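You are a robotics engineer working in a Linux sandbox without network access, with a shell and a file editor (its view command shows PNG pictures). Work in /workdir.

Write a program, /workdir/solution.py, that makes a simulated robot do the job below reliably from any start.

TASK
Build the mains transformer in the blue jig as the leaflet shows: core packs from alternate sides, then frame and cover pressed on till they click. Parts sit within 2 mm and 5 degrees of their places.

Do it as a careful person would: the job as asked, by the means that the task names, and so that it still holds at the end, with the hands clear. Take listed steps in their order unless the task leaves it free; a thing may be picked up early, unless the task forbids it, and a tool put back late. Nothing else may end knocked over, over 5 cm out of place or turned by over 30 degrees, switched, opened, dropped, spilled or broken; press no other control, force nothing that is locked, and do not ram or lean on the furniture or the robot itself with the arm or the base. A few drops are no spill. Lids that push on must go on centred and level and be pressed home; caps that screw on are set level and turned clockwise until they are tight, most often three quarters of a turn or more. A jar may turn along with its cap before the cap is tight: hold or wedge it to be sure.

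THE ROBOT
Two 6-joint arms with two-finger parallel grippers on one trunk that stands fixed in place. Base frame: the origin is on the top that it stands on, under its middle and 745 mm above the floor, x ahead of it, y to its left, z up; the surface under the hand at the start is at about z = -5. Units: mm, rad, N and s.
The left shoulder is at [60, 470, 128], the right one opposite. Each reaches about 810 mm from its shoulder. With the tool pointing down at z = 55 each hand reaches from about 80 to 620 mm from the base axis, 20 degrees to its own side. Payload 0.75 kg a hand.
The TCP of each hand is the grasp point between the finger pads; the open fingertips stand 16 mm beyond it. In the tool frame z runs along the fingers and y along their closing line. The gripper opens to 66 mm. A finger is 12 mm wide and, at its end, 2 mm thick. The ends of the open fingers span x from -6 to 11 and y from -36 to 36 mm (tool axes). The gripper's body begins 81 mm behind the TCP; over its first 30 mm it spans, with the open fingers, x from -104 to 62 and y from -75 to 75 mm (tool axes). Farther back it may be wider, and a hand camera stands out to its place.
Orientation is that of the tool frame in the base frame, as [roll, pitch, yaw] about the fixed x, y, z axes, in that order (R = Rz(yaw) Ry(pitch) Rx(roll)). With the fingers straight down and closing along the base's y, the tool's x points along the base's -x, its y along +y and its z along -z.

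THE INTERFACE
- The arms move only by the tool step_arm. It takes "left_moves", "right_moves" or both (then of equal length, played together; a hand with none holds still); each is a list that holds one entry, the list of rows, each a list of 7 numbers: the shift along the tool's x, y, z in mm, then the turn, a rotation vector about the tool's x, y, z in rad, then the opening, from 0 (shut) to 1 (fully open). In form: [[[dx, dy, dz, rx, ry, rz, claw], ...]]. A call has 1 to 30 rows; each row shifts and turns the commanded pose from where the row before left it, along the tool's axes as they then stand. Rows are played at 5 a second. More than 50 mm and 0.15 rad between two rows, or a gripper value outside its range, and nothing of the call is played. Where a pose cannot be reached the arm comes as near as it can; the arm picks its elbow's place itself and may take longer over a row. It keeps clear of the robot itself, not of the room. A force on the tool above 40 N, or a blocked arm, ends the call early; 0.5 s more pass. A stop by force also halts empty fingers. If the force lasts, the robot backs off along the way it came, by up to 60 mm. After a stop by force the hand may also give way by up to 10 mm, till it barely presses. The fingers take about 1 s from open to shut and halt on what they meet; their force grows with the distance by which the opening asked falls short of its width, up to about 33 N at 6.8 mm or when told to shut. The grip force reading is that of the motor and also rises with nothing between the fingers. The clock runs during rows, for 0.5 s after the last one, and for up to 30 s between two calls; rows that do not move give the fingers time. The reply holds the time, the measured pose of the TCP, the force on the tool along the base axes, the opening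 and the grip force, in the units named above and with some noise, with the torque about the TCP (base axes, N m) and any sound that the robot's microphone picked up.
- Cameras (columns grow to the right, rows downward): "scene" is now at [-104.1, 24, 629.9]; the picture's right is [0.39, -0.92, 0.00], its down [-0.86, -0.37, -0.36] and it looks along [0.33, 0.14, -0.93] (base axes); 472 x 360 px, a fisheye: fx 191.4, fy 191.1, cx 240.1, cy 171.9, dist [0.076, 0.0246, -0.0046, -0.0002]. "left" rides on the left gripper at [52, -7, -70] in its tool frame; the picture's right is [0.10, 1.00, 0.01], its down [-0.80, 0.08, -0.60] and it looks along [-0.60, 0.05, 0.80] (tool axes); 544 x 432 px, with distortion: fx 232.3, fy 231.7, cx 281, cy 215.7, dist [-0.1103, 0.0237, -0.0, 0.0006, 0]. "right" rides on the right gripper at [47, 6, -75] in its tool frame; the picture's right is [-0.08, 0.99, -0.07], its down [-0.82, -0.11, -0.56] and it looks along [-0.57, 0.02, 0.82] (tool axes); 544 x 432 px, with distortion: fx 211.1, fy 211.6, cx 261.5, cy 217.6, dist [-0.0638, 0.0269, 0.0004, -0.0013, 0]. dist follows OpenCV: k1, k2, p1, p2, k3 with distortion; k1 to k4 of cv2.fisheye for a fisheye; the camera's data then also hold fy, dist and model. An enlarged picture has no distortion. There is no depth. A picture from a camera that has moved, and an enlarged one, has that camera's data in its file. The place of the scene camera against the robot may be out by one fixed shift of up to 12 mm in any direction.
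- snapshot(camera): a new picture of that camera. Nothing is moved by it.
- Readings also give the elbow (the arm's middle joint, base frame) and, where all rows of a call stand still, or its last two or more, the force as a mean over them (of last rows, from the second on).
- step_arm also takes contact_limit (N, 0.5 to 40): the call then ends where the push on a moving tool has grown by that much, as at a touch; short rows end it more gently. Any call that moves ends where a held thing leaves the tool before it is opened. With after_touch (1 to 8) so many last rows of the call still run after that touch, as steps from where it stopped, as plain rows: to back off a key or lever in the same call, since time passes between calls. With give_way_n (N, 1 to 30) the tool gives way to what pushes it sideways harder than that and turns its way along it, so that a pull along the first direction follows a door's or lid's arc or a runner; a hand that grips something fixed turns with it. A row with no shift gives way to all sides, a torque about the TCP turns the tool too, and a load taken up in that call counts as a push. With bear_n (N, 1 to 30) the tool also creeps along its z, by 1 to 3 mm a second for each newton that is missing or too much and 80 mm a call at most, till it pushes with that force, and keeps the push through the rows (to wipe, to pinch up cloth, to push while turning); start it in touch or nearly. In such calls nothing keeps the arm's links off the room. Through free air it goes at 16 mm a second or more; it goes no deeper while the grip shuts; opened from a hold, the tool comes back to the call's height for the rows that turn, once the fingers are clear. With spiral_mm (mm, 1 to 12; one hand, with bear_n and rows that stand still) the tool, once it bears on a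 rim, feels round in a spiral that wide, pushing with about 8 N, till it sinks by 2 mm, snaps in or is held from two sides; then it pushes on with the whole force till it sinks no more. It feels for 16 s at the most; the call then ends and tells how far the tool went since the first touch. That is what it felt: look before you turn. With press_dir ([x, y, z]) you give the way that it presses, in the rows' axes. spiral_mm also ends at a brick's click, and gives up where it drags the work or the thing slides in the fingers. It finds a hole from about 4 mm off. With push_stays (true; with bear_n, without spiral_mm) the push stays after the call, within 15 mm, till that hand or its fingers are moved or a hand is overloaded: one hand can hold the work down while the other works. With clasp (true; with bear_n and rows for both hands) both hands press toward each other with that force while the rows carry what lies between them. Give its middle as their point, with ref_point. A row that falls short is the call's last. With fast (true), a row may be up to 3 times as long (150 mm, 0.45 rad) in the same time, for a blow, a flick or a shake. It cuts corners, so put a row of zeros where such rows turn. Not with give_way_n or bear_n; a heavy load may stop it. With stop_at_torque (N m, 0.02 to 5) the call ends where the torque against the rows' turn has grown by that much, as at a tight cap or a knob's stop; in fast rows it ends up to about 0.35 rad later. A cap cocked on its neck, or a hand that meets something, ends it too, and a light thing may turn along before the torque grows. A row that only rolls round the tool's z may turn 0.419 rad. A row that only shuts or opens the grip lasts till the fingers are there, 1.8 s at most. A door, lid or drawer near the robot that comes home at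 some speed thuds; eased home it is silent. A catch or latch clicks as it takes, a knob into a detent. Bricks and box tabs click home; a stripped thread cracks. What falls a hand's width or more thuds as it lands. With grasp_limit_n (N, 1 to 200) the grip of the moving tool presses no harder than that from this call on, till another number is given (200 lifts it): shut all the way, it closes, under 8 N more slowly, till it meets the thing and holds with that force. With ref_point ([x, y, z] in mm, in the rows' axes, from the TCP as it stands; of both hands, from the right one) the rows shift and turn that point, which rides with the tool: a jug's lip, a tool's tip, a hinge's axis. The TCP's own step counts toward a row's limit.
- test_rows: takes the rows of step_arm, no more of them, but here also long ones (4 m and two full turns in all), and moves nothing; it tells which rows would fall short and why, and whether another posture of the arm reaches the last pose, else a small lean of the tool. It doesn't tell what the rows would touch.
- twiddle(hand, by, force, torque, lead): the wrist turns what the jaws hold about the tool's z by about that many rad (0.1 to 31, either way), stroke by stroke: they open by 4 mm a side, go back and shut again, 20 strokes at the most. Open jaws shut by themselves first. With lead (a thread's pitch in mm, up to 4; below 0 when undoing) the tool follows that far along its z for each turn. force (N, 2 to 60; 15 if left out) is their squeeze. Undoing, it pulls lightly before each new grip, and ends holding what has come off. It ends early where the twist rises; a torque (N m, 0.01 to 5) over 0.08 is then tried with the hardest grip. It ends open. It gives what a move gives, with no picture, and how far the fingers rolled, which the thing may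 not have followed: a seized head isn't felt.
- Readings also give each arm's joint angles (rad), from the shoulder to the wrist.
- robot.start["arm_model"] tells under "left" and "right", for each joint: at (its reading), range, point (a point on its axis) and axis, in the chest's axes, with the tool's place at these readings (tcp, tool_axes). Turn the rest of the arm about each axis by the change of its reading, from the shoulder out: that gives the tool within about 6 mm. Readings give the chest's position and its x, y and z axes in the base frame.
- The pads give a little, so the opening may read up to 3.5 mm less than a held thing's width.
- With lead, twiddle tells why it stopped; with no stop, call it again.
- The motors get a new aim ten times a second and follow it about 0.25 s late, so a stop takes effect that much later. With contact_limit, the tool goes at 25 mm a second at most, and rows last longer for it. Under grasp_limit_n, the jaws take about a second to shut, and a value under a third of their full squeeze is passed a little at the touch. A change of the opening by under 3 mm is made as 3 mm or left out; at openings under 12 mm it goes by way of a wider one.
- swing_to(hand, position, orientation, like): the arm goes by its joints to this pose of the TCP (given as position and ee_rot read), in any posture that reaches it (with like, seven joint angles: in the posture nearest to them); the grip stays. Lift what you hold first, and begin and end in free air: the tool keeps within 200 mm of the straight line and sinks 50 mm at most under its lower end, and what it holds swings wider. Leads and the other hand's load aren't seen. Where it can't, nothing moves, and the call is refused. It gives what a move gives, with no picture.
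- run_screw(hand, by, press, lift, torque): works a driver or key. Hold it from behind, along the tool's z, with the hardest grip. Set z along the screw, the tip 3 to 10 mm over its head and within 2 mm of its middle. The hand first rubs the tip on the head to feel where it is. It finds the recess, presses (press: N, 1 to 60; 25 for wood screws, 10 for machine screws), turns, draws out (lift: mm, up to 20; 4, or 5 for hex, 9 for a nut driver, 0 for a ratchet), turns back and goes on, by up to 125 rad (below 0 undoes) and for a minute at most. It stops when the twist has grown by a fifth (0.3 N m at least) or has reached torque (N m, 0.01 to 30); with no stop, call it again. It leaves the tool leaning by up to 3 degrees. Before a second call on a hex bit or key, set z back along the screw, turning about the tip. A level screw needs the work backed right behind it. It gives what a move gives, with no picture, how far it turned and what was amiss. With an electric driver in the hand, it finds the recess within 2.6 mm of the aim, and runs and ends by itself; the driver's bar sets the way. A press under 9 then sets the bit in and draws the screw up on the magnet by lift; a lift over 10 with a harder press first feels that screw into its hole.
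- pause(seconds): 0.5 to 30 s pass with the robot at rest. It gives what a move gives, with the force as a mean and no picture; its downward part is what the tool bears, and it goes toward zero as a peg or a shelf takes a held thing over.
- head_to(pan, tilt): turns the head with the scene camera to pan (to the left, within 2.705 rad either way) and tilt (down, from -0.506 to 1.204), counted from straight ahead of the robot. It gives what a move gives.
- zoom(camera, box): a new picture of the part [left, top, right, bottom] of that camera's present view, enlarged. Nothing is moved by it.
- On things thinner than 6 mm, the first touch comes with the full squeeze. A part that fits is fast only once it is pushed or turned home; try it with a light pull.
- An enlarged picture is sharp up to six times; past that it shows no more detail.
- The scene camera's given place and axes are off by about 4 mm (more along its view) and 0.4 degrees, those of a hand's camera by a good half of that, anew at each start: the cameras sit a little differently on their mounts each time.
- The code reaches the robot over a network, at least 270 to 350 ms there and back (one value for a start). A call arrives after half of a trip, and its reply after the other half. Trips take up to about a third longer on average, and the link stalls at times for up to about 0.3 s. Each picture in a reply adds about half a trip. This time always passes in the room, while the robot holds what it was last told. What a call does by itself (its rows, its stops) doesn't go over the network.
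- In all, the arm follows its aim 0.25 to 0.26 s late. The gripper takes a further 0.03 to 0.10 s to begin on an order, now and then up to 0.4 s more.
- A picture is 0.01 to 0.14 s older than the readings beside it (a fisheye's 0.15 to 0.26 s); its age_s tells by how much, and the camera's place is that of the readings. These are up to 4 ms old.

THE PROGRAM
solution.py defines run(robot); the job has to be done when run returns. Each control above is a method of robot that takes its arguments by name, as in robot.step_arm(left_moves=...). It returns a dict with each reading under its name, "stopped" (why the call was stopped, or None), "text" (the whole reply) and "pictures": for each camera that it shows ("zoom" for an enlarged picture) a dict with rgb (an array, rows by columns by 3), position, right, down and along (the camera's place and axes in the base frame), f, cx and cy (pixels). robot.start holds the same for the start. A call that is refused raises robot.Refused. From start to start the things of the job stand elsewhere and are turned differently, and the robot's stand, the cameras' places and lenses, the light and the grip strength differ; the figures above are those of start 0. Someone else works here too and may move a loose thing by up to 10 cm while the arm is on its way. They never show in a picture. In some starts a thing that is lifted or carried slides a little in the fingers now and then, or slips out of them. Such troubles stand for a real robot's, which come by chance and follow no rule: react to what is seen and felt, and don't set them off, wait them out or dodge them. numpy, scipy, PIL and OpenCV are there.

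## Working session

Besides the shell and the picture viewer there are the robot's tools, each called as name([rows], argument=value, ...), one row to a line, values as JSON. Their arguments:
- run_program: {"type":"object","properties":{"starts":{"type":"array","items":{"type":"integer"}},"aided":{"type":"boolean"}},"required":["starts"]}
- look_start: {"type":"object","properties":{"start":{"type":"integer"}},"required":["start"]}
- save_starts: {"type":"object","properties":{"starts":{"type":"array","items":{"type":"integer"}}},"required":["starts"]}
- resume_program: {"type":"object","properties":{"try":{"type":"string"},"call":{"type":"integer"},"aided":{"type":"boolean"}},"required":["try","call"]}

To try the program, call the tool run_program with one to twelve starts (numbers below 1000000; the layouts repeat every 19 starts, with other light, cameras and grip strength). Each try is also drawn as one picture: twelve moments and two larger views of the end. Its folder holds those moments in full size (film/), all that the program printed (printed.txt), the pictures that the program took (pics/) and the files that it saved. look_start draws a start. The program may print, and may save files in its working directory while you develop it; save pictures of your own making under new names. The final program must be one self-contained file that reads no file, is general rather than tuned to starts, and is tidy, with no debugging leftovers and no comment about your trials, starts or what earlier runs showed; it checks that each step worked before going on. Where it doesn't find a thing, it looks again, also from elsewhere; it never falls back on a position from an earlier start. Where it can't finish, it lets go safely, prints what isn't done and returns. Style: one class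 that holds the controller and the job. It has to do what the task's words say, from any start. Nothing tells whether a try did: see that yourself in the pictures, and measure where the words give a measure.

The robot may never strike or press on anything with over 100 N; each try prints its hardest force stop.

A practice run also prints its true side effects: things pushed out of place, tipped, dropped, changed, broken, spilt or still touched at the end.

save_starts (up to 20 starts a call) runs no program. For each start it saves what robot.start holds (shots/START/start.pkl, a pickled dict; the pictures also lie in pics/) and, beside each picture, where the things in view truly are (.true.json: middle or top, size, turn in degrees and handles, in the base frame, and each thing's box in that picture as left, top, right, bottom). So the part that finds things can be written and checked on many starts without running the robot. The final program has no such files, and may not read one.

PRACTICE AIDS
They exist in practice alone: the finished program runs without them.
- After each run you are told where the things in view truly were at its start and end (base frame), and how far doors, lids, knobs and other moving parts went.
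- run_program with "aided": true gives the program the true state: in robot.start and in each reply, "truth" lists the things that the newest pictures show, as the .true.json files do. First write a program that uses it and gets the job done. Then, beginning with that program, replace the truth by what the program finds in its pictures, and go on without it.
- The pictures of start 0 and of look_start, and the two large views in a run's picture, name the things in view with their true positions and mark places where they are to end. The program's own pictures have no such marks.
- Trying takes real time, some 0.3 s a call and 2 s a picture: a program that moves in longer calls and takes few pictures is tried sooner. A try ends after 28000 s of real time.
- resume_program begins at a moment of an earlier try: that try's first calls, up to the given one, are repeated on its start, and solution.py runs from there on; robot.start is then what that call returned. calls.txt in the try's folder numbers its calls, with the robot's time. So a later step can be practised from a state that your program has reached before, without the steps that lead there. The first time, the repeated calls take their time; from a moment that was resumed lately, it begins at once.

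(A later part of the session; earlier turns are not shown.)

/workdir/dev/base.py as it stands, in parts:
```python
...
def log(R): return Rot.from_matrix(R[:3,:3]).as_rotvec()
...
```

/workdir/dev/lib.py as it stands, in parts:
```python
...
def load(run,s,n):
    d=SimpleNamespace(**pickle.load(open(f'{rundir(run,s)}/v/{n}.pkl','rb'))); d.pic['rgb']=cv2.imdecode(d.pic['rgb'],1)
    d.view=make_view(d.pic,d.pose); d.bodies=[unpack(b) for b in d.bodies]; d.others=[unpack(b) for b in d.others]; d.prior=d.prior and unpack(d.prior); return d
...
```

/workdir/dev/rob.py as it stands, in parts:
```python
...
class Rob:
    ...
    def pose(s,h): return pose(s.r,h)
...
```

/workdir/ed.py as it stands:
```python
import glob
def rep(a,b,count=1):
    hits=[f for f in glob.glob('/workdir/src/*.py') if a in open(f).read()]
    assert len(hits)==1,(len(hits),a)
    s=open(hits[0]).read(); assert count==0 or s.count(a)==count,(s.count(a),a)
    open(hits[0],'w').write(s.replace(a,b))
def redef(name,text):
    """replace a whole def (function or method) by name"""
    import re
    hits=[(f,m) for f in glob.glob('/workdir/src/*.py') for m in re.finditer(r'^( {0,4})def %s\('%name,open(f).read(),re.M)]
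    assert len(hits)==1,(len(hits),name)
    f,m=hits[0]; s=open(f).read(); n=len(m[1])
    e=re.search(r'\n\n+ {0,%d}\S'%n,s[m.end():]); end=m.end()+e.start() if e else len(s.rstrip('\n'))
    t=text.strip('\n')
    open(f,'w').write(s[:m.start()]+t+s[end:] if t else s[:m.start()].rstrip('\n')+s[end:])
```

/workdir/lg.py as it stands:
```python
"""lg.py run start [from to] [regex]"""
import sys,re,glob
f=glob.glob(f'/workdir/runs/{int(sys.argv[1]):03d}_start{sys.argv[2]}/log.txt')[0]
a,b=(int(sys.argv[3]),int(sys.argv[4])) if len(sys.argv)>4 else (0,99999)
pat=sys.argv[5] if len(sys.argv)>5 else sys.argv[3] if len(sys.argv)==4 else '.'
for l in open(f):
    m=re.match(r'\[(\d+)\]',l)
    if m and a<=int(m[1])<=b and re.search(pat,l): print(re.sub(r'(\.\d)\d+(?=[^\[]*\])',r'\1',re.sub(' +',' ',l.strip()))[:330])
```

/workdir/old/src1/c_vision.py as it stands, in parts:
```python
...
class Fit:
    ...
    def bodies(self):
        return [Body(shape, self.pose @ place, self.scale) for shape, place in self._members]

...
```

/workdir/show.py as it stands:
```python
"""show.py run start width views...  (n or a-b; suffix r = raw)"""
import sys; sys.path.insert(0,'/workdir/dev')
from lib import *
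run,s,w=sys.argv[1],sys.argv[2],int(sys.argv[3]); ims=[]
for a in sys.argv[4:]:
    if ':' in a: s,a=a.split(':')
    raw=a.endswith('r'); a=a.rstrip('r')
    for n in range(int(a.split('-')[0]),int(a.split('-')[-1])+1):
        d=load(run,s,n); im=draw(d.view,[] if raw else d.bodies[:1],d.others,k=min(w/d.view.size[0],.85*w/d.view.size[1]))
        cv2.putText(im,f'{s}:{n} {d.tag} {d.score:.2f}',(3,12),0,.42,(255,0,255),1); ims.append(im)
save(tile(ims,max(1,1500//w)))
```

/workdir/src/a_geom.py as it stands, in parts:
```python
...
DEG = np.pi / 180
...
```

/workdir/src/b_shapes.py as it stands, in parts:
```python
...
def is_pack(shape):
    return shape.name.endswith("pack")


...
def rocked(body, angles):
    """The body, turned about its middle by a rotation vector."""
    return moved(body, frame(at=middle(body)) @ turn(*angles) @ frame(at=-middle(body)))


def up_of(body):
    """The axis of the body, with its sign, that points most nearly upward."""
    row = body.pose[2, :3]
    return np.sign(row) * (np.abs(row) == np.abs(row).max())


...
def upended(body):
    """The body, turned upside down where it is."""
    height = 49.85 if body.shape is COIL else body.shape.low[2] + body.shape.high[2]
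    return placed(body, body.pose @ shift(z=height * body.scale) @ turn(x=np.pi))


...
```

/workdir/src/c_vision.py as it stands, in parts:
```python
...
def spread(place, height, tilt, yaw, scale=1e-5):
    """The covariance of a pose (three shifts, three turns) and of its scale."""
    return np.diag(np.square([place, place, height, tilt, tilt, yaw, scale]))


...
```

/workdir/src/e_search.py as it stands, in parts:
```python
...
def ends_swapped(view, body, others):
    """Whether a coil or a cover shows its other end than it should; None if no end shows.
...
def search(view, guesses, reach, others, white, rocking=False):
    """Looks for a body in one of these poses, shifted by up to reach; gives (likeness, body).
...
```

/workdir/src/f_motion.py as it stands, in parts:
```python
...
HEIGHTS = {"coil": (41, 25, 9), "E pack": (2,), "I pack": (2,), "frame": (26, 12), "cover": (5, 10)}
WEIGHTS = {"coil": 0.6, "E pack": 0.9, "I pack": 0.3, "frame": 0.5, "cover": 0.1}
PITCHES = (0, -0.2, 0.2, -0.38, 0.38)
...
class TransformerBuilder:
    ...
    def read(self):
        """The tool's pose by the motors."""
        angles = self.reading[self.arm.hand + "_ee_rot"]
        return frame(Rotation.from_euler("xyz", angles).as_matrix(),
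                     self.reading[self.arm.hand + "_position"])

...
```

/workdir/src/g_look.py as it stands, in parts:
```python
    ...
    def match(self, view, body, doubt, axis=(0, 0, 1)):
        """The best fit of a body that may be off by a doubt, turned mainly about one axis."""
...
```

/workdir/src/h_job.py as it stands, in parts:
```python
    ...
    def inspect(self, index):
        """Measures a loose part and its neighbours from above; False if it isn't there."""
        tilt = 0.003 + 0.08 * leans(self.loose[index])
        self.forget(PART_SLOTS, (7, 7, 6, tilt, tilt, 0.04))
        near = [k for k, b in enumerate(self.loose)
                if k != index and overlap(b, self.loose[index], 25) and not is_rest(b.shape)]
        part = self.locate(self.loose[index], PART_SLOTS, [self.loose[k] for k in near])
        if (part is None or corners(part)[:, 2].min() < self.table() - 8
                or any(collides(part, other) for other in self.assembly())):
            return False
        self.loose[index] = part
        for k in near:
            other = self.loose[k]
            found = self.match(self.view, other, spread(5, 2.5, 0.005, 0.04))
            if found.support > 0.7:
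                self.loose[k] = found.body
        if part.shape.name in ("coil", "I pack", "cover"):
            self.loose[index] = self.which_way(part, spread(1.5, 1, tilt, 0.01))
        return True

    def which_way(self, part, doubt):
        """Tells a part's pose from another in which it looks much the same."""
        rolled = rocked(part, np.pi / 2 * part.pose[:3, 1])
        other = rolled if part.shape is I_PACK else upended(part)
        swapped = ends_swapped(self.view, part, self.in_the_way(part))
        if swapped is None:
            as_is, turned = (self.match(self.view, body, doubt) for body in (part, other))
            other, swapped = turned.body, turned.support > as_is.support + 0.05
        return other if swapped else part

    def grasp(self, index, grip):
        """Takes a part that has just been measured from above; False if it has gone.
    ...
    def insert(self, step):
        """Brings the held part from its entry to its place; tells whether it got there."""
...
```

```bash
cd /workdir && cat > dev/drift2.py <<'EOF'
import sys; sys.path.insert(0,'/workdir/dev')
from lib import *
R=[]
for f in sorted(sum([glob.glob(f'/workdir/runs/{r}_start*') for r in sys.argv[1:]],[])):
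    stops=[(int(m[1]),m[2]) for m in re.finditer(r'\[(\d+)\] TXT.*\((left|right) hand\)',open(f+'/log.txt').read())]
    cnt={'left':0,'right':0}; last={'left':0,'right':0}; prev=0
    for l in open(f+'/moves.txt'):
        a=l.split(); c=int(a[0]); h=a[2]; cnt[h]+=c-prev; prev=c
        for s,hh in stops:
            if hh==h and last[h]<s<=c: cnt[h]=c-s
        last[h]=c
        if a[1]=='trim':
            v=np.array(a[4:],float); q=v[:6]; step=q-v[6:12]; res=v[12:18]-q; bias=v[18:24]
            R.append([cnt[h],*np.where(np.abs(step)>1e-5,(bias-res)*1e3,np.nan),np.hypot(*v[24:26]),abs(v[26])])
R=np.array(R)
for lo,hi in zip([0,100,200,300,450,700],[100,200,300,450,700,3000]):
    m=(R[:,0]>=lo)&(R[:,0]<hi)
    if m.any(): print(lo,hi,m.sum(),np.nanmedian(np.abs(R[m,1:]),0))
EOF
python dev/drift2.py 041 044 045 046; grep -n "reset_command" src/*.py
```

```text
0 100 555 [2.4  3.6  4.   1.3  2.3  1.7  0.68 0.9 ]
100 200 798 [2.5  3.1  2.9  1.5  2.1  1.6  0.69 0.73]
200 300 676 [1.7  3.7  4.2  1.8  2.1  1.7  0.66 0.84]
300 450 754 [1.9  3.5  3.6  1.7  2.2  1.9  0.72 0.82]
450 700 290 [2.   2.5  3.7  1.7  2.   1.5  0.63 0.67]
700 3000 333 [2.1  2.9  5.3  2.2  2.8  1.9  0.81 0.83]
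src/f_motion.py:147:    def reset_command(self):
src/h_job.py:588:            self.reset_command()
src/h_job.py:618:            self.reset_command()
```

```bash
cd /workdir && python lg.py 046 140 0 420 'SKIP|STRAY|TRUE|MISHAP| core |thread|slide|seen|RESULT' | cut -c1-200 | tail -60
```

```text
[0] SKIP {6}
[116] seen [-0.0 0.1 0.2 -0.1 -0.0 0.0]
[122] RESULT 0 coil [ 0.0 0.1 0.2 -0.4 0.1 0.0]
[122] TRUE ma 83,-49,38 y60 t0
[149] RESULT 0 coil [ 0.0 0.5 0.3 -0.1 -0.2 -0.0]
[156] RESULT 0 coil [ 0.2 0.2 0.4 -0.2 -0.3 0.0]
[156] thread True 3.877 [ 0.2 -0.3 0.0 0.1 0.3 -0.2]
[156] slide 0.000 [-21.2 -0.2 0.5 0.1 0.3 -0.2] [-0.5, -7.2, 0.0]
[157] slide 0.000 [-12.5 -0.3 0.8 -0.0 -0.1 0.0] [-1.3, -6.7, -0.8]
[158] slide 0.000 [-4.4 -0.7 0.1 -0.0 -0.1 0.1] [-1.2, -6.6, 0.6]
[159] slide 0.000 [-0.1 -0.1 0.2 -0.0 -0.2 0.0] [-1.3, -6.3, -0.9]
[163] seen [-0.0 -0.1 0.2 -0.1 -0.4 0.0]
[169] RESULT 0 coil [ 0.4 -0.0 0.2 -0.1 -0.2 0.4]
[170] RESULT 1 E pack [-0.0 0.2 0.0 -0.2 -0.6 -0.1]
[170] TRUE ma 83,-49,38 y60 t0 | e- 80,-53,23 y60 t0
[198] slide 0.000 [-3.9 -0.1 3.0 -0.0 -0.5 -0.2] [1.5, -0.5, -0.8]
[199] slide 0.200 [-0.2 0.9 0.7 0.2 -0.0 -0.1] [-0.6, 8.6, -0.4]
[205] seen [-1.0 -0.4 -0.1 -0.3 -0.0 -0.3]
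[211] RESULT 0 coil [ 0.8 -0.0 0.5 -0.1 -0.4 0.1]
[212] RESULT 1 E pack [-0.4 0.1 0.3 -0.2 -0.3 0.6]
[213] RESULT 2 I pack [-1.3 -0.3 0.0 -0.3 -0.1 -0.1]
[229] RESULT 0 coil [ 0.7 -0.0 0.1 -0.3 -0.1 0.2]
[230] RESULT 1 E pack [ 0.2 -0.1 -0.1 -0.8 -0.2 0.0]
[231] RESULT 2 I pack [-0.2 -0.2 -0.0 -0.0 -0.1 -0.0]
[231] TRUE ma 83,-49,38 y60 t0 | e- 81,-52,23 y60 t0 | st 91,-34,23 y-120 t0
[259] RESULT 0 coil [ 0.5 0.0 0.3 -0.2 -0.3 0.1]
[272] RESULT 0 coil [-0.3 -0.4 0.6 -0.1 -1.0 -0.1 ]
[272] thread True -0.033 [-2.8 1.5 1.6 0.0 0.1 -0.2]
[278] RESULT 0 coil [-0.1 -0.2 0.3 -0.1 -0.6 -0.1]
[295] thread False 1.417 [-2.7 0.2 2.3 -0.1 0.1 -0.1]
[301] RESULT 0 coil [-0.2 -0.4 0.3 -0.2 -0.2 -0.2]
[318] RESULT 0 coil [-2.5 -0.2 2.2 0.0 -1.7 -0.3]
[318] thread False -1.706 [-3. 0.3 0.1 0.0 0.4 0.0]
[324] RESULT 0 coil [-0.0 -0.4 0.5 -0.1 -0.6 0.0]
[337] RESULT 0 coil [-0.2 -0.3 0.3 -0.1 -0.3 -0.0]
[349] MISHAP the E pack would not go home
[368] RESULT 0 coil [-0.1 -0.4 0.3 -0.1 -0.3 -0.1]
[383] RESULT 0 coil [-0.2 -0.5 0.5 -0.1 -0.7 -0.1]
[383] thread True 0.190 [-3.6 -0.5 0.4 -0.1 0.3 -0.0]
[389] RESULT 0 coil [-0.2 -0.4 0.3 -0.2 -0.4 -0.1]
[400] thread False 1.521 [-2.5 0.6 2.3 0.0 -0.2 -0.2]
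[406] RESULT 0 coil [-0.1 -0.3 0.4 -0.1 -0.3 -0.3]
```

```bash
cd /workdir && python lg.py 046 140 232 620 'plan|match|MISHAP|thread|closed|settle' | cut -c1-130 | head -64; python lg.py 046 140 600 2400 'STRAY|plan|MISHAP|thread|closed' | cut -c1-130 | head -70
```

```text
[238] V77 match E pack 0.718 [ 0.0 0.9 -1.1 0.5 -0.1 -0.2]
[242] V78 match E pack 0.769 [ 0.0 -0.0 -0.1 0.4 -0.1 -0.0]
[242] settle 0 [ 0.7 -0.2 -1.2 0.0 -0.0 -0.1] None
[243] settle 0 [-0.2 -0.0 0.6 -0.0 0.1 -0.0] None
[244] closed 49.900 50.830 32.700 [-0.8 -0.4 0.5 ]
[247] V79 match E pack 0.764 [ 0.0 -0.0 -0.0 0.8 -0.1 -0.2]
[247] V80 match E pack 0.767 [ 0.0 -0.0 -0.0 0.9 -0.1 -0.2 ]
[250] V81 match E pack 0.707 [-0.1 -0.1 0.1 -0.4 0.1 0.0]
[250] V82 match E pack 0.710 [-0.2 -0.1 0.0 -0.5 0.1 0.0]
[252] V83 match jig 0.935 [ 0.2 0.1 0.0 0.1 -0.1 -0.0]
[253] settle 0 [ 0.9 0.4 -0.1 -0.1 0.0 -0.2] None
[255] V84 match E pack 0.749 [ 0.0 0.0 -0.0 0.1 0.1 -0.0]
[255] V85 match E pack 0.752 [-0. 0.0 -0.1 0. 0.1 -0.1 ]
[257] V86 match jig 0.940 [ 0.1 -0.0 0.0 0.1 -0.0 -0.0]
[258] settle 1 [ 0.2 0.3 -0.0 -0.2 0.0 0. ] None
[259] V87 match coil 0.857 [-0.2 -0.0 0.1 0.1 -0.0 -0.1]
[263] settle 4 [-0.3 -0.2 -0.4 -0.0 0.1 -0.2] (0, 0, -0.1)
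[267] settle 2 [-2.8 -1.6 -1.5 -0.3 0.2 0.2] (0, 0, -0.3)
[269] V88 match E pack 0.761 [-0.0 -0.0 0.0 -0.2 0.1 0.0]
[269] V89 match E pack 0.763 [-0.0 -0.0 0.0 -0.4 0.1 -0. ]
[271] V90 match jig 0.915 [ 0.0 -0.0 0. 0.0 -0.1 -0.0]
[272] V91 match coil 0.846 [-0.0 -1.0 0.2 0.7 -0.2 -0.2]
[272] thread True -0.033 [-2.8 1.5 1.6 0.0 0.1 -0.2]
[275] V92 match E pack 0.762 [ 0.0 0.1 -0.3 -0.0 -0.0 0.0]
[275] V93 match E pack 0.764 [ 0.0 0.1 -0.3 0.0 -0.1 0. ]
[277] V94 match jig 0.924 [-0.1 0.1 -0.1 0.0 -0.0 -0.0]
[278] V95 match coil 0.849 [-0.0 0.3 -0.2 -0.3 0.1 -0.0]
[286] settle 7 [ 1.4 0.5 0.4 0.4 0.2 -0.0] (0, 0, -0.1)
[290] settle 2 [-1.5 -2.2 -2.1 -0.2 0.0 0.1] (0, 0, -0.3)
[292] V96 match E pack 0.717 [ 0.1 -0.3 0.3 0.0 0.0 -0. ]
[292] V97 match E pack 0.722 [ 0.1 -0.3 0.2 0. 0.1 -0.0]
[294] V98 match jig 0.910 [ 0.0 -0.2 -0. 0.0 -0.0 -0.0]
[295] V99 match coil 0.427 [-1.4 -2.8 0.9 0.8 -0.1 -0.1]
[295] V100 match coil 0.723 [-0.7 -1.7 2.1 3.2 -1.6 -0.1]
[295] thread False 1.417 [-2.7 0.2 2.3 -0.1 0.1 -0.1]
[298] V101 match E pack 0.734 [ 0.0 0.3 -0.2 -0.0 0.0 0. ]
[298] V102 match E pack 0.742 [ 0.0 0.3 -0.2 0.0 -0.0 -0.0]
[300] V103 match jig 0.925 [ 0.1 0.1 -0.0 0.0 -0.0 -0.0]
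[301] V104 match coil 0.849 [ 0.1 -0.2 0.0 -0.3 0.0 -0.0]
[309] settle 7 [ 1.4 1.5 0.3 0.8 0.2 -0.2] (0, 0, -0.1)
[313] settle 2 [-2.0 -2.6 0.0 -0.4 0.2 -0.0] (0, 0, -0.3)
[315] V105 match E pack 0.729 [-0.3 -0.2 0.3 -0.0 -0.0 0.0]
[315] V106 match E pack 0.747 [-0.3 -0.3 0.2 -0.0 -0.0 0.0]
[317] V107 match jig 0.921 [-0.1 -0.1 0.0 0.0 -0.0 -0.0]
[318] V108 match coil 0.603 [-1.3 -1.8 1.8 1.4 -0.4 -0.1]
[318] thread False -1.706 [-3. 0.3 0.1 0.0 0.4 0.0]
[321] V109 match E pack 0.731 [ 0.2 0.0 0.1 0.2 -0.0 0.0]
[321] V110 match E pack 0.734 [ 0.2 0.0 0.2 0.3 -0.1 0.0]
[323] V111 match jig 0.930 [ 0.1 -0.1 0.1 0.1 -0.0 0.0]
[324] V112 match coil 0.766 [ 1.4 2.1 -1.7 -1.0 0.3 0.4]
[332] settle 7 [ 2.3 0.9 -0.4 0.7 0.0 -0.2] (0, 0, -0.1)
[334] V113 match E pack 0.717 [-0.1 0.1 -0.2 -0.1 0.0 -0.0]
[334] V114 match E pack 0.718 [-0.2 0.1 -0.3 -0.2 0.1 -0.0]
[336] V115 match jig 0.914 [-0.0 0.1 -0.0 0.0 -0.0 -0.0]
[337] V116 match coil 0.867 [-0.1 -0.1 -0.2 -0.2 0.1 -0.1]
[345] settle 7 [ 2.6 1.1 -0.2 1.2 -0.1 -0.2] (0, 0, -0.1)
[347] V117 match E pack 0.732 [ 0.0 0.0 -0.1 0.1 -0.0 -0.0]
[347] V118 match E pack 0.732 [ 0.0 0.0 -0.1 0.1 -0.0 -0.0]
[349] V119 match jig 0.927 [ 0.0 -0.0 -0.1 0.0 -0.0 -0.0]
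[349] MISHAP the E pack would not go home
[354] V120 match E pack 0.726 [-0.3 -0.1 0.0 -0.0 -0.1 0.0]
[354] V121 match E pack 0.736 [-0.3 -0.2 0.0 -0.1 -0.1 0.0]
[356] V122 match jig 0.942 [-0.3 -0.0 0.1 0.0 -0.0 -0.0]
[360] settle 3 [ 1.5 -0.1 1.8 0.2 -0.1 -0.1] None
[613] plan 0.478 right [-141.2 -231.9 4.7] [-1. 0. -0.] 67 None
[626] closed 49.900 50.846 33.100 [-0.8 1.2 1.3 ]
[655] thread True 3.115 [-0.5 -0.5 -0.1 0.1 0.0 -0.0]
[670] plan 0.789 left [289.2 84.6 4.5] [-0.9 0. -0.2 ] 40 None
[682] closed 49.600 50.854 33.200 [-0.3 0.3 1.1 ]
[703] STRAY deck 55.311 0.631
[703] STRAY at [110.2 1.3 -5.3]
[703] plan 0.766 right [ 213.0 -105.9 -8.9] [-1. 0. -0.] 35 None
[719] closed 49.900 50.855 32.400 [-0.7 0.2 0.5]
[750] thread True -0.322 [-1.3 1.0 0.2 -0.2 0.1 -0.3 ]
[799] thread True -0.756 [-1.7 1.4 0.0 -0.2 -0.0 -0.2]
[822] thread True -0.733 [-1.8 0.9 -0.5 -0.0 0.1 -0.2]
[827] MISHAP the E pack would not go home
[844] MISHAP the E pack would not go home
[862] plan 0.562 right [ 214.6 -104.1 -9.1] [-1. 0. -0.] 39 None
[872] closed 49.900 50.857 33.200 [0.5 1.2 0.7 ]
[904] thread False -0.570 [-0.9 0.1 0.9 -0.4 0.0 -0.2]
[910] MISHAP the E pack would not go home
[940] thread True -0.817 [-1. 0.7 -0.2 0.1 -0.1 -0.0]
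[956] thread False -0.464 [-1.0 0.7 -0.1 -0.1 -0.1 -0.3]
[962] MISHAP the E pack would not go home
[979] plan 0.569 right [ 214.5 -105.3 -9.2] [-1. 0. -0.] 34 None
[996] closed 49.900 50.860 33.400 [0.4 0.3 0.4]
[1028] thread True -0.501 [-2.1 0.7 -0.1 0.0 0.2 -0.0]
[1049] thread True -0.793 [-1.3 1.1 -0.4 0.5 0.4 -0.0]
[1055] MISHAP the E pack would not go home
[1076] MISHAP the E pack would not go home
[1095] plan 0.527 right [ 215.2 -104.5 -9.3] [-1. 0. -0.] 42 None
[1105] closed 49.900 50.855 32.700 [0.5 0.2 1.6]
[1138] thread True -0.591 [-1.7 0.9 0.1 -0.0 -0.1 -0.3]
[1161] thread True -0.177 [-1.9 1.1 1.2 0.0 -0.0 -0.3]
[1178] thread True -0.453 [-1.6 0.0 0.9 -0.3 0.3 -0.2]
[1196] thread False -0.742 [-1.1 1.0 0.7 -0.1 0.2 -0.3]
[1216] thread True -0.665 [-1.4 -0.1 0.7 -0.2 -0.1 -0.2]
[1221] MISHAP the E pack would not go home
[1248] thread True -0.663 [-1.1 0.3 1.0 0.1 0.5 -0.2 ]
[1263] thread False -0.851 [-1.3 0.4 0.5 0.0 -0.0 0.0]
[1269] MISHAP the E pack would not go home
[1286] plan 0.535 right [215.0 -34.7 -9.5] [-1. 0. -0.] 53 None
[1303] closed 49.900 50.864 32.500 [-0.3 0.3 -0.0]
[1337] thread True -0.596 [-1.3 0.0 0.5 -0.1 0.3 -0. ]
[1353] thread False -0.835 [-1.3 1.0 0.4 0.0 0.3 -0.2]
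[1374] thread False -0.699 [-0.6 0.6 -0.1 0.7 0.1 0.0]
[1380] MISHAP the E pack would not go home
[1401] MISHAP the E pack would not go home
[1422] plan 0.573 right [215.2 -34.3 -9.6 ] [-1. 0. -0.] 53 None
[1433] closed 49.900 50.857 32.300 [0.1 1.3 0.6]
[1467] thread False -0.792 [-0.9 0.5 1.3 -0.0 0.0 -0.1]
[1473] MISHAP the E pack would not go home
[1498] thread True -0.793 [-0.9 0.9 0.0 0.1 -0.0 -0.0]
[1533] thread True -1.046 [-1.1 0.3 0.4 -0.1 -0.0 0.1]
[1567] thread False 4.213 [-0.0 0.0 0.9 -0.0 0.1 0.1]
[1572] MISHAP the E pack would not go home
[1589] plan 0.541 right [215.1 -34.6 -9.5] [-1. 0. -0.] 50 None
[1601] plan 0.539 right [ 185.0 -110.4 -9.5] [-1. 0. -0.] 32 None
[1619] closed 49.900 50.860 33.100 [0.0 0.5 0.4]
[1620] MISHAP stopped in row 7 (right hand): the held thing left the tool; the commanded pose is now the measured one
[1632] plan 0.539 right [ 188.4 -112.2 -9.6 ] [-1. 0. -0.] 34 None
[1642] closed 49.900 50.862 32.900 [0.3 1.9 0.9]
[1671] thread True 4.336 [ 0.3 0.1 -0.0 0.0 -0.0 0.1]
[1697] plan 0.513 left [332.0 169.5 2.6] [-1. 0. -0.] 7 None
[1719] closed 49.600 50.861 33.200 [ 0.5 0.5 -0.5]
[1784] plan 4.663 right [ 77.1 -65.1 40.5] [ 1. -0. 0.1] 41 [215. -35. -8.7]
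[1796] closed 49.600 50.858 33.300 [0.2 0.2 0.5 ]
[1811] plan 3.996 right [ 89.2 -46.5 40.9] [ 1. -0. -0.1] 58 [ 215. -175. -8.7]
[1821] closed 49.900 50.856 33.600 [0.3 0.7 0.1]
[1841] plan 1.471 left [110.4 3.1 17.7] [-0.9 0. -0.3] 23 None
[1857] closed 49.600 50.851 33.100 [ 1.1 -0.3 -0.1]
[1895] MISHAP the I pack does not sit in its place
[1900] plan 6.712 left [ 96.3 -33.8 33.2] [ 0.8 -0. 0.4] 19 [355. -35. -8.7]
```

```bash
cd /workdir && python lg.py 046 140 719 800 'match|thread|settle|RESULT' | cut -c1-130 | head -50; python show.py 046 140 740 84 88 91r 99r
```

```text
[722] V230 match E pack 0.670 [ 0.5 0.1 -0.5 -0.1 -1.0 -0.0]
[722] V231 match E pack 0.675 [ 0.5 0.1 -0.5 -0.2 -1.1 -0.0]
[725] V232 match E pack 0.682 [ 0.2 -0.0 -1.3 3.0 -1.5 -0.1]
[725] V233 match E pack 0.714 [ 0.2 -0.0 -1.3 3.2 -1.6 -0.1]
[727] V234 match jig 0.918 [ 0.3 -0.4 -0.0 0.1 -0.0 -0.0]
[728] settle 0 [ 0.4 1.0 -0.9 -0.0 -0.0 0.0] None
[730] V235 match E pack 0.660 [-0.3 0.2 0.1 -0.1 -0.1 -0.0]
[730] V236 match E pack 0.656 [-0.3 0.2 0.1 -0.1 -0.0 -0.0]
[732] V237 match jig 0.887 [-0.2 0.2 0.1 0.1 0.0 -0.0]
[734] settle 2 [ 0.2 0.2 -0.1 -0.1 0.3 0.0] None
[735] V238 match coil 0.870 [ 0.2 -0.1 0.0 -0.4 0.1 -0.0]
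[735] RESULT 0 coil [ 0.6 0.2 0.3 -0.1 0.1 0.0]
[741] settle 6 [-0.3 0.3 -0.5 0.1 0.4 -0.0] (0, 0, -0.1)
[745] settle 2 [-1.6 -0.5 -0.5 -0.0 0.0 0.2] (0, 0, -0.3)
[747] V239 match E pack 0.756 [ 0.0 -0.0 -0.3 0.2 0.1 -0.0]
[747] V240 match E pack 0.757 [ 0.0 -0.1 -0.3 0.2 0.1 -0.0]
[749] V241 match jig 0.876 [ 0.1 -0.0 -0.3 0.1 -0.0 -0. ]
[750] V242 match coil 0.784 [-0.7 -1.5 0.3 1.7 -0.8 -0.2]
[750] RESULT 0 coil [-1.0 0.1 0.6 -0.1 -1.8 -0.2 ]
[750] thread True -0.322 [-1.3 1.0 0.2 -0.2 0.1 -0.3 ]
[753] V243 match E pack 0.736 [ 0.1 0.1 0.1 -0.0 0.1 -0.0]
[753] V244 match E pack 0.743 [ 0.1 0.1 0.1 -0.0 0.0 -0.0]
[755] V245 match jig 0.887 [-0.0 0.2 0.1 0.0 0.0 -0.0]
[756] V246 match coil 0.788 [ 0.9 1.8 -0.2 0.5 -0.3 -0.1]
[756] RESULT 0 coil [ 1.0 0.2 0.4 -0.1 -2.4 -0.3]
[764] settle 7 [-0.1 0.6 2.6 0.7 -0.4 0.0] (0, 0, -0.1)
[766] V247 match E pack 0.734 [ 0.1 -0.1 0.3 0.0 -0.2 0.1]
[766] V248 match E pack 0.736 [ 0.1 -0.1 0.2 -0.0 -0.1 0.1]
[768] V249 match jig 0.858 [ 0.1 -0.2 0.0 0.1 -0.0 -0.0]
[769] V250 match coil 0.801 [ 0.1 -0.2 0.0 -0.0 0.0 -0.0]
[769] RESULT 0 coil [ 0.8 0.0 0.4 -0.0 -2.3 -0.3]
[777] settle 7 [-0.0 0.7 3.7 0.6 -0.2 -0.0] (0, 0, -0.1)
[779] V251 match E pack 0.769 [-0.1 0.0 -0.2 -0.1 -0.1 -0.0]
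[779] V252 match E pack 0.771 [-0.1 0.0 -0.3 -0.2 -0.1 0.0]
[781] V253 match jig 0.872 [-0.0 -0.0 -0.1 0.0 0.0 -0. ]
[782] V254 match coil 0.822 [-0.0 0.0 -0.0 -0.1 0.0 0.1]
[782] RESULT 0 coil [ 0.9 0.1 0.3 -0.1 -2.2 -0.2]
[790] settle 7 [ 0.1 0.2 2.3 0.4 -0.0 -0.0] (0, 0, -0.1)
[794] settle 2 [-2.0 -0.7 0.1 0.1 0.0 0.2] (0, 0, -0.3)
[796] V255 match E pack 0.775 [ 0.0 0.0 0.2 0.1 0.3 -0.0]
[796] V256 match E pack 0.777 [-0. 0.0 0.1 0.2 0.2 0.0]
[798] V257 match jig 0.838 [-0.1 0.1 -0.0 0.0 0.0 -0.0]
[799] V258 match coil 0.718 [-1.1 -1.9 1.3 1.3 -0.6 -0.1]
[799] RESULT 0 coil [-1.4 0.1 1.7 -0.0 -3.7 -0.4 ]
[799] thread True -0.756 [-1.7 1.4 0.0 -0.2 -0.0 -0.2]
```

View /workdir/pics/m.png

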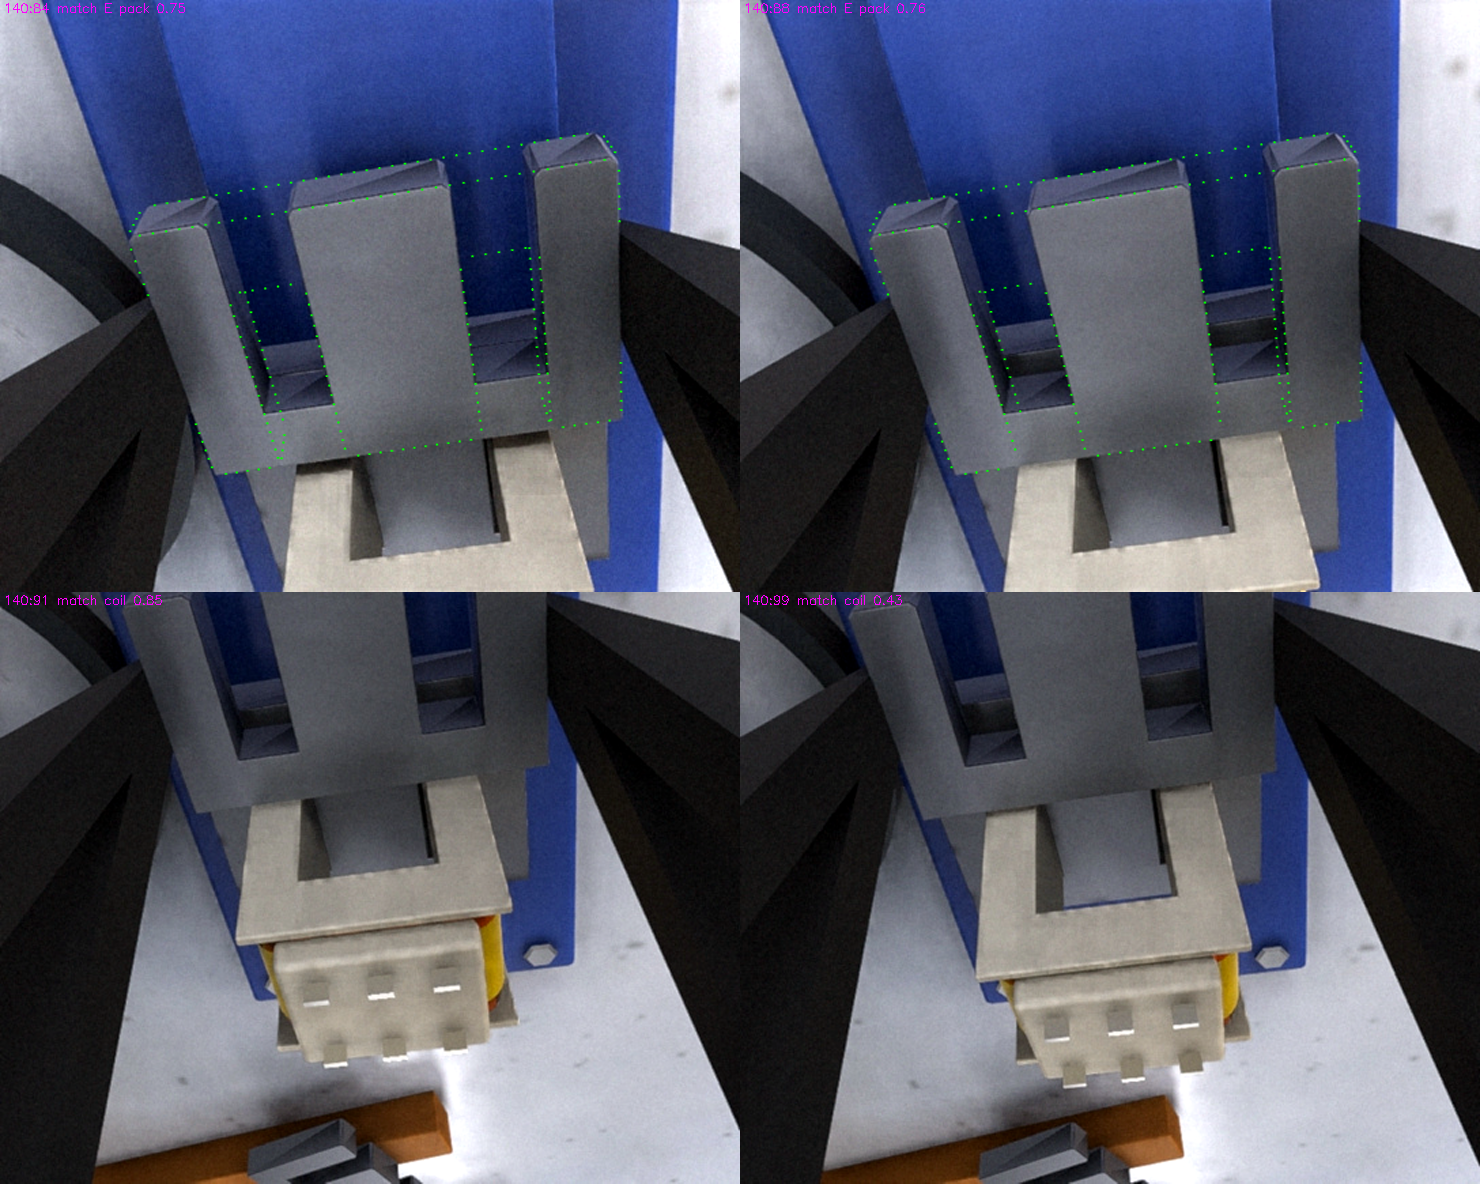

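```bash
cd /workdir/dev && cat > eflip.py <<'EOF'
from lib import *
class B(TransformerBuilder):
    def __init__(s): pass
    def in_the_way(s,b): return s.o
b=B(); out=[]
for f in sorted(sum([glob.glob(f'/workdir/runs/{r}_start*') for r in sys.argv[1:]],[])):
    run,s=re.search(r'(\d+)_start(\d+)',f).groups(); first=False
    for l in open(f+'/log.txt'):
        if ' plan ' in l: first=True
        m=re.search(r'V(\d+) match (\w+)',l)
        if m and first:
            first=False
            if m[2]=='E':
                d=load(run,s,m[1]); b.o=d.others; p=d.bodies[0]; doubt=spread(1.5,1,0.003,0.01)
                a,c=(b.match(d.view,x,doubt).support for x in (p,rocked(p,np.pi*p.pose[:3,2])))
                out.append(a-c)
                if a-c<0.09: print(run,s,m[1],'%.2f %.2f'%(a,c),flush=True)
print(len(out),np.percentile(out,[0,5,10,50,90]))
EOF
(timeout 570 python eflip.py 046 041 > /tmp/e1.txt 2>&1 &  timeout 570 python eflip.py 045 044 > /tmp/e2.txt 2>&1; wait); cat /tmp/e1.txt /tmp/e2.txt
```

```text
041 62 151 0.21 0.19
046 136 125 0.89 0.87
046 137 197 0.47 0.47
046 137 239 0.17 0.17
046 137 243 0.44 0.39
046 137 247 0.42 0.34
046 137 251 0.28 0.24
046 137 269 0.55 0.49
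046 137 287 0.23 0.21
046 137 305 0.22 0.21
046 137 324 0.36 0.32
046 137 348 0.62 0.56
046 139 122 0.97 0.96
046 139 232 0.38 0.32
046 139 250 0.22 0.22
046 140 77 0.73 0.91
046 140 228 0.67 0.82
046 140 279 0.73 0.85
046 140 326 0.68 0.83
046 140 362 0.68 0.81
046 140 439 0.67 0.82
046 140 487 0.73 0.85
046 140 549 0.66 0.84
046 140 600 0.90 0.86
046 144 109 0.95 0.94
144 [-0.18 -0.1   0.02  0.17  0.21]
045 124 168 0.93 0.85
045 124 297 0.94 0.87
045 125 188 0.27 0.23
045 125 210 0.30 0.32
045 125 214 0.35 0.34
045 125 218 0.57 0.57
045 125 227 0.37 0.40
045 125 231 0.27 0.25
045 125 236 0.16 0.17
045 126 198 0.34 0.30
045 126 222 0.45 0.43
045 126 228 0.50 0.46
045 126 238 0.22 0.22
045 126 243 0.18 0.17
045 126 248 0.22 0.20
045 128 215 0.28 0.29
045 130 183 0.70 0.61
045 131 396 0.40 0.38
045 132 171 0.37 0.29
045 133 184 0.42 0.43
045 133 211 0.29 0.28
045 133 215 0.32 0.28
045 134 167 0.40 0.41
045 134 194 0.28 0.27
045 134 208 0.25 0.27
045 135 204 0.68 0.62
045 135 214 0.47 0.44
149 [-0.03  0.    0.02  0.17  0.21]
```

```bash
cd /workdir && python lg.py 046 143 60 125 | cut -c1-170 | tail -32; echo; python lg.py 046 137 705 730 | cut -c1-170;  python lg.py 046 143 985 1030 'plan|MISHAP|TXT|CHECK' | cut -c1-170
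```

```text
[85] settle 0 [-0.3 1.1 -2.5 -0.1 0.1 -0.3] None
[87] settle 1 [ 0.4 0.2 -0.0 -0.0 -0.3 0.0] None
[88] closed 36.000 34.903 32.700 [ 0.3 0.3 -0.0]
[91] V30 match coil 0.841 [-0.3 0.7 -1.4 0.1 0.7 -0.1]
[91] CHECKPOINT held robot time 182.700 real 193.914
[91] MISHAP there is no free way for the arm
[91] CHECKPOINT mishap robot time 182.700 real 204.102
[92] CHECKPOINT coil robot time 194.900 real 213.289
[92] CHECKPOINT held robot time 194.900 real 213.293
[92] MISHAP there is no free way for the arm
[92] CHECKPOINT mishap robot time 194.900 real 222.081
[93] CHECKPOINT coil robot time 205.600 real 230.798
[93] berth 2.676 [ 75. 105. 19.4] [0. 0. 1.]
[94] lower 0.000 [ 3.4 -3.2 35.0 -0.7 -0.4 -0.4] [0.5, -0.5, 1.7]
[95] lower 0.000 [-0.4 -0.7 30.5 -0.0 0.0 0.2] [0.0, -0.2, 1.4]
[96] lower 0.000 [-0.4 -0.8 25.9 0.0 -0.0 0.1] [0.1, -0.2, 2.1]
[97] lower 0.000 [ 0.0 -0.3 21.2 0.1 -0.0 0.1] [-0.7, -1.1, 1.0]
[98] lower 0.000 [ 0.4 -0.1 15.7 0.1 -0.2 0.2] [0.3, -2.1, 1.3]
[99] lower 0.000 [ 0.8 0.2 10.4 0.2 -0.2 0.2] [-1.0, 0.6, 2.3]
[100] lower 0.250 [ 0.5 -1.7 9.5 -0.3 -0.0 -0.0] [0.5, 1.5, 8.6]
[101] lower 0.575 [ 0.3 -1.3 9.6 -0.2 0.1 -0.1] [0.6, -1.9, -0.6]
[102] lower 0.997 [ 0.2 -0.7 9.5 -0.1 0.1 0. ] [-1.1, 2.0, 0.7]
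[105] CHECKPOINT coil robot time 235.200 real 258.485
[105] plan 0.520 right [ 75.3 104.3 -8.3] [-0. -0.9 -0.2 ] 10 None
[112] V31 match coil 0.913 [ 0.5 0.6 -0.0 -0.1 -0.1 -0.1]
[116] V32 match coil 0.887 [ 0.0 0.1 -0.6 -0.3 -0.0 0.1]
[116] settle 0 [ 0.0 0.8 -2.2 0.0 -0.1 -0.1] None
[119] settle 2 [ 0.1 0.5 -0.1 -0.0 -0.1 -0.0] None
[120] closed 26.600 27.369 32.900 [ 0.1 0.7 -0.1]
[123] V33 match coil 0.798 [-0.3 0.3 -0.1 -0.0 -0.2 -0.0]
[123] V34 match coil 0.798 [-0.3 0.3 -0.1 -0.0 -0.2 -0. ]
[123] CHECKPOINT held robot time 277.600 real 286.849

[705] V194 match I pack 0.989 [ 0.0 0.3 -0.0 -0.0 -0.1 -0.2 ]
[705] RESULT 4 I pack [-0.5 -0.2 -0.3 -0.2 -0.4 -0.1]
[705] TRUE ma 98,-81,44 y-99 t0 | e- 98,-85,30 y81 t0 | st 96,-98,37 y81 t0 | st 100,-63,30 y81 t0 | e- 99,-77,37 y-100 t0
[710] V195 match jig 0.901 [-0.2 0.0 -0.1 -0.1 -0.0 0.0]
[711] V196 core [2] [1] 1.453
[711] CHECKPOINT E pack robot time 1663.200 real 1690.033
[711] plan 5.219 right [ -67.1 -240.9 35.6] [ 1. -0. -0.] 64 [ 285. -105. -2.1]
[713] MISHAP there is no free way for the arm
[713] CHECKPOINT mishap robot time 1683.500 real 1716.472
[713] CHECKPOINT E pack robot time 1683.500 real 1716.475
[713] plan 4.823 right [ -67.1 -240.9 35.6] [ 1. -0. -0.1] 64 [ 285. -105. -2.1]
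[714] MISHAP there is no free way for the arm
[714] CHECKPOINT mishap robot time 1697.100 real 1735.081
[714] CHECKPOINT E pack robot time 1697.100 real 1735.083
[714] plan 4.861 right [ -67.1 -240.9 35.6] [ 0. 0.9 -0.3 ] 64 [ 285. -105. -2.1]
[718] V197 match E pack 0.359 [ 6.4 26.2 -11.0 -3.0 -4.2 -6.2]
[722] V198 scan 0.475
[726] V199 scan 0.714
[990] CHECKPOINT cover robot time 1894.700 real 1831.115
[990] plan 1.297 left [271.3 197.9 -8.6] [ 0.9 -0. -0.2 ] 4 None
[1007] CHECKPOINT held robot time 1935.000 real 1857.433
[1007] MISHAP there is no free way for the arm
[1007] CHECKPOINT mishap robot time 1935.000 real 1874.578
[1008] CHECKPOINT cover robot time 1950.800 real 1886.712
[1008] CHECKPOINT held robot time 1950.800 real 1886.713
[1008] MISHAP there is no free way for the arm
[1008] CHECKPOINT mishap robot time 1950.800 real 1902.222
[1009] CHECKPOINT cover robot time 1965.000 real 1913.587
[1021] CHECKPOINT cover robot time 1993.400 real 1940.685
[1021] plan 0.577 right [ 75.2 104.1 -8.0] [-0. -0.9 -0.2 ] 17 None
```

```bash
cd /workdir && python - <<'EOF'
from ed import *
rep('''WEIGHTS = {''','''LOOKALIKE = {"coil": (0, 0, 90), "E pack": (0, 0, 180), "I pack": (0, 90, 0), "frame": (0, 0, 90),
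             "cover": (0, 0, 90)}
WEIGHTS = {''')
rep('''        if part.shape.name in ("coil", "I pack", "cover"):
            self.loose[index] = self.which_way(part, spread(1.5, 1, tilt, 0.01))
''','''        self.loose[index] = self.which_way(part, spread(1.5, 1, tilt, 0.01))
''')
redef('which_way','''    def which_way(self, part, doubt):
        """Tells a part's pose from others in which it looks much the same."""
        swapped = ends_swapped(self.view, part, self.in_the_way(part))
        part = upended(part) if swapped else part
        poses = [part, rocked(part, part.pose[:3, :3] @ LOOKALIKE[part.shape.name] * DEG)]
        if swapped is None and not is_pack(part.shape):
            poses.append(upended(part))
        as_is, *rivals = (self.match(self.view, body, doubt) for body in poses)
        best = max(rivals, key=lambda found: found.support)
        return best.body if best.support > as_is.support + 0.05 else part
''')
EOF
cd dev; cat > eflip2.py <<'EOF'
from lib import *
class B(TransformerBuilder):
    def __init__(s): pass
    def in_the_way(s,b): return s.o
b=B(); out={}
for f in sorted(sum([glob.glob(f'/workdir/runs/{r}_start*') for r in sys.argv[1:]],[])):
    run,s=re.search(r'(\d+)_start(\d+)',f).groups(); first=False
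    for l in open(f+'/log.txt'):
        if ' plan ' in l: first=True
        m=re.search(r'V(\d+) match (\w+)( pack)? ([\d.-]+)',l)
        if m and first:
            first=False
            if m[2] in('coil','frame','cover') and float(m[4])>0.55:
                d=load(run,s,m[1]); b.o=d.others; p=d.bodies[0]; doubt=spread(1.5,1,0.003,0.01)
                a,c,u=(b.match(d.view,x,doubt).support for x in (p,rocked(p,np.pi/2*p.pose[:3,2]),upended(p)))
                out.setdefault(m[2],[]).append(a-c)
                if a-c<0.08 or (m[2]=='frame' and a-u<0.08): print(run,s,m[1],m[2],'%.2f %.2f %.2f'%(a,c,u),up_of(p),flush=True)
for k,v in out.items(): print(k,len(v),np.percentile(v,[0,5,10,50,90]))
EOF
(timeout 570 python eflip2.py 046 041 036 > /tmp/e1.txt 2>&1 &  timeout 570 python eflip2.py 042 045 044 > /tmp/e2.txt 2>&1; wait); cat /tmp/e1.txt /tmp/e2.txt
```

```text
coil 43 [0.24 0.3  0.35 0.42 0.52]
frame 33 [0.41 0.49 0.5  0.55 0.61]
cover 37 [0.14 0.31 0.32 0.43 0.47]
coil 60 [0.25 0.3  0.31 0.44 0.51]
frame 46 [0.32 0.43 0.45 0.53 0.62]
cover 41 [0.1  0.3  0.31 0.41 0.47]
```

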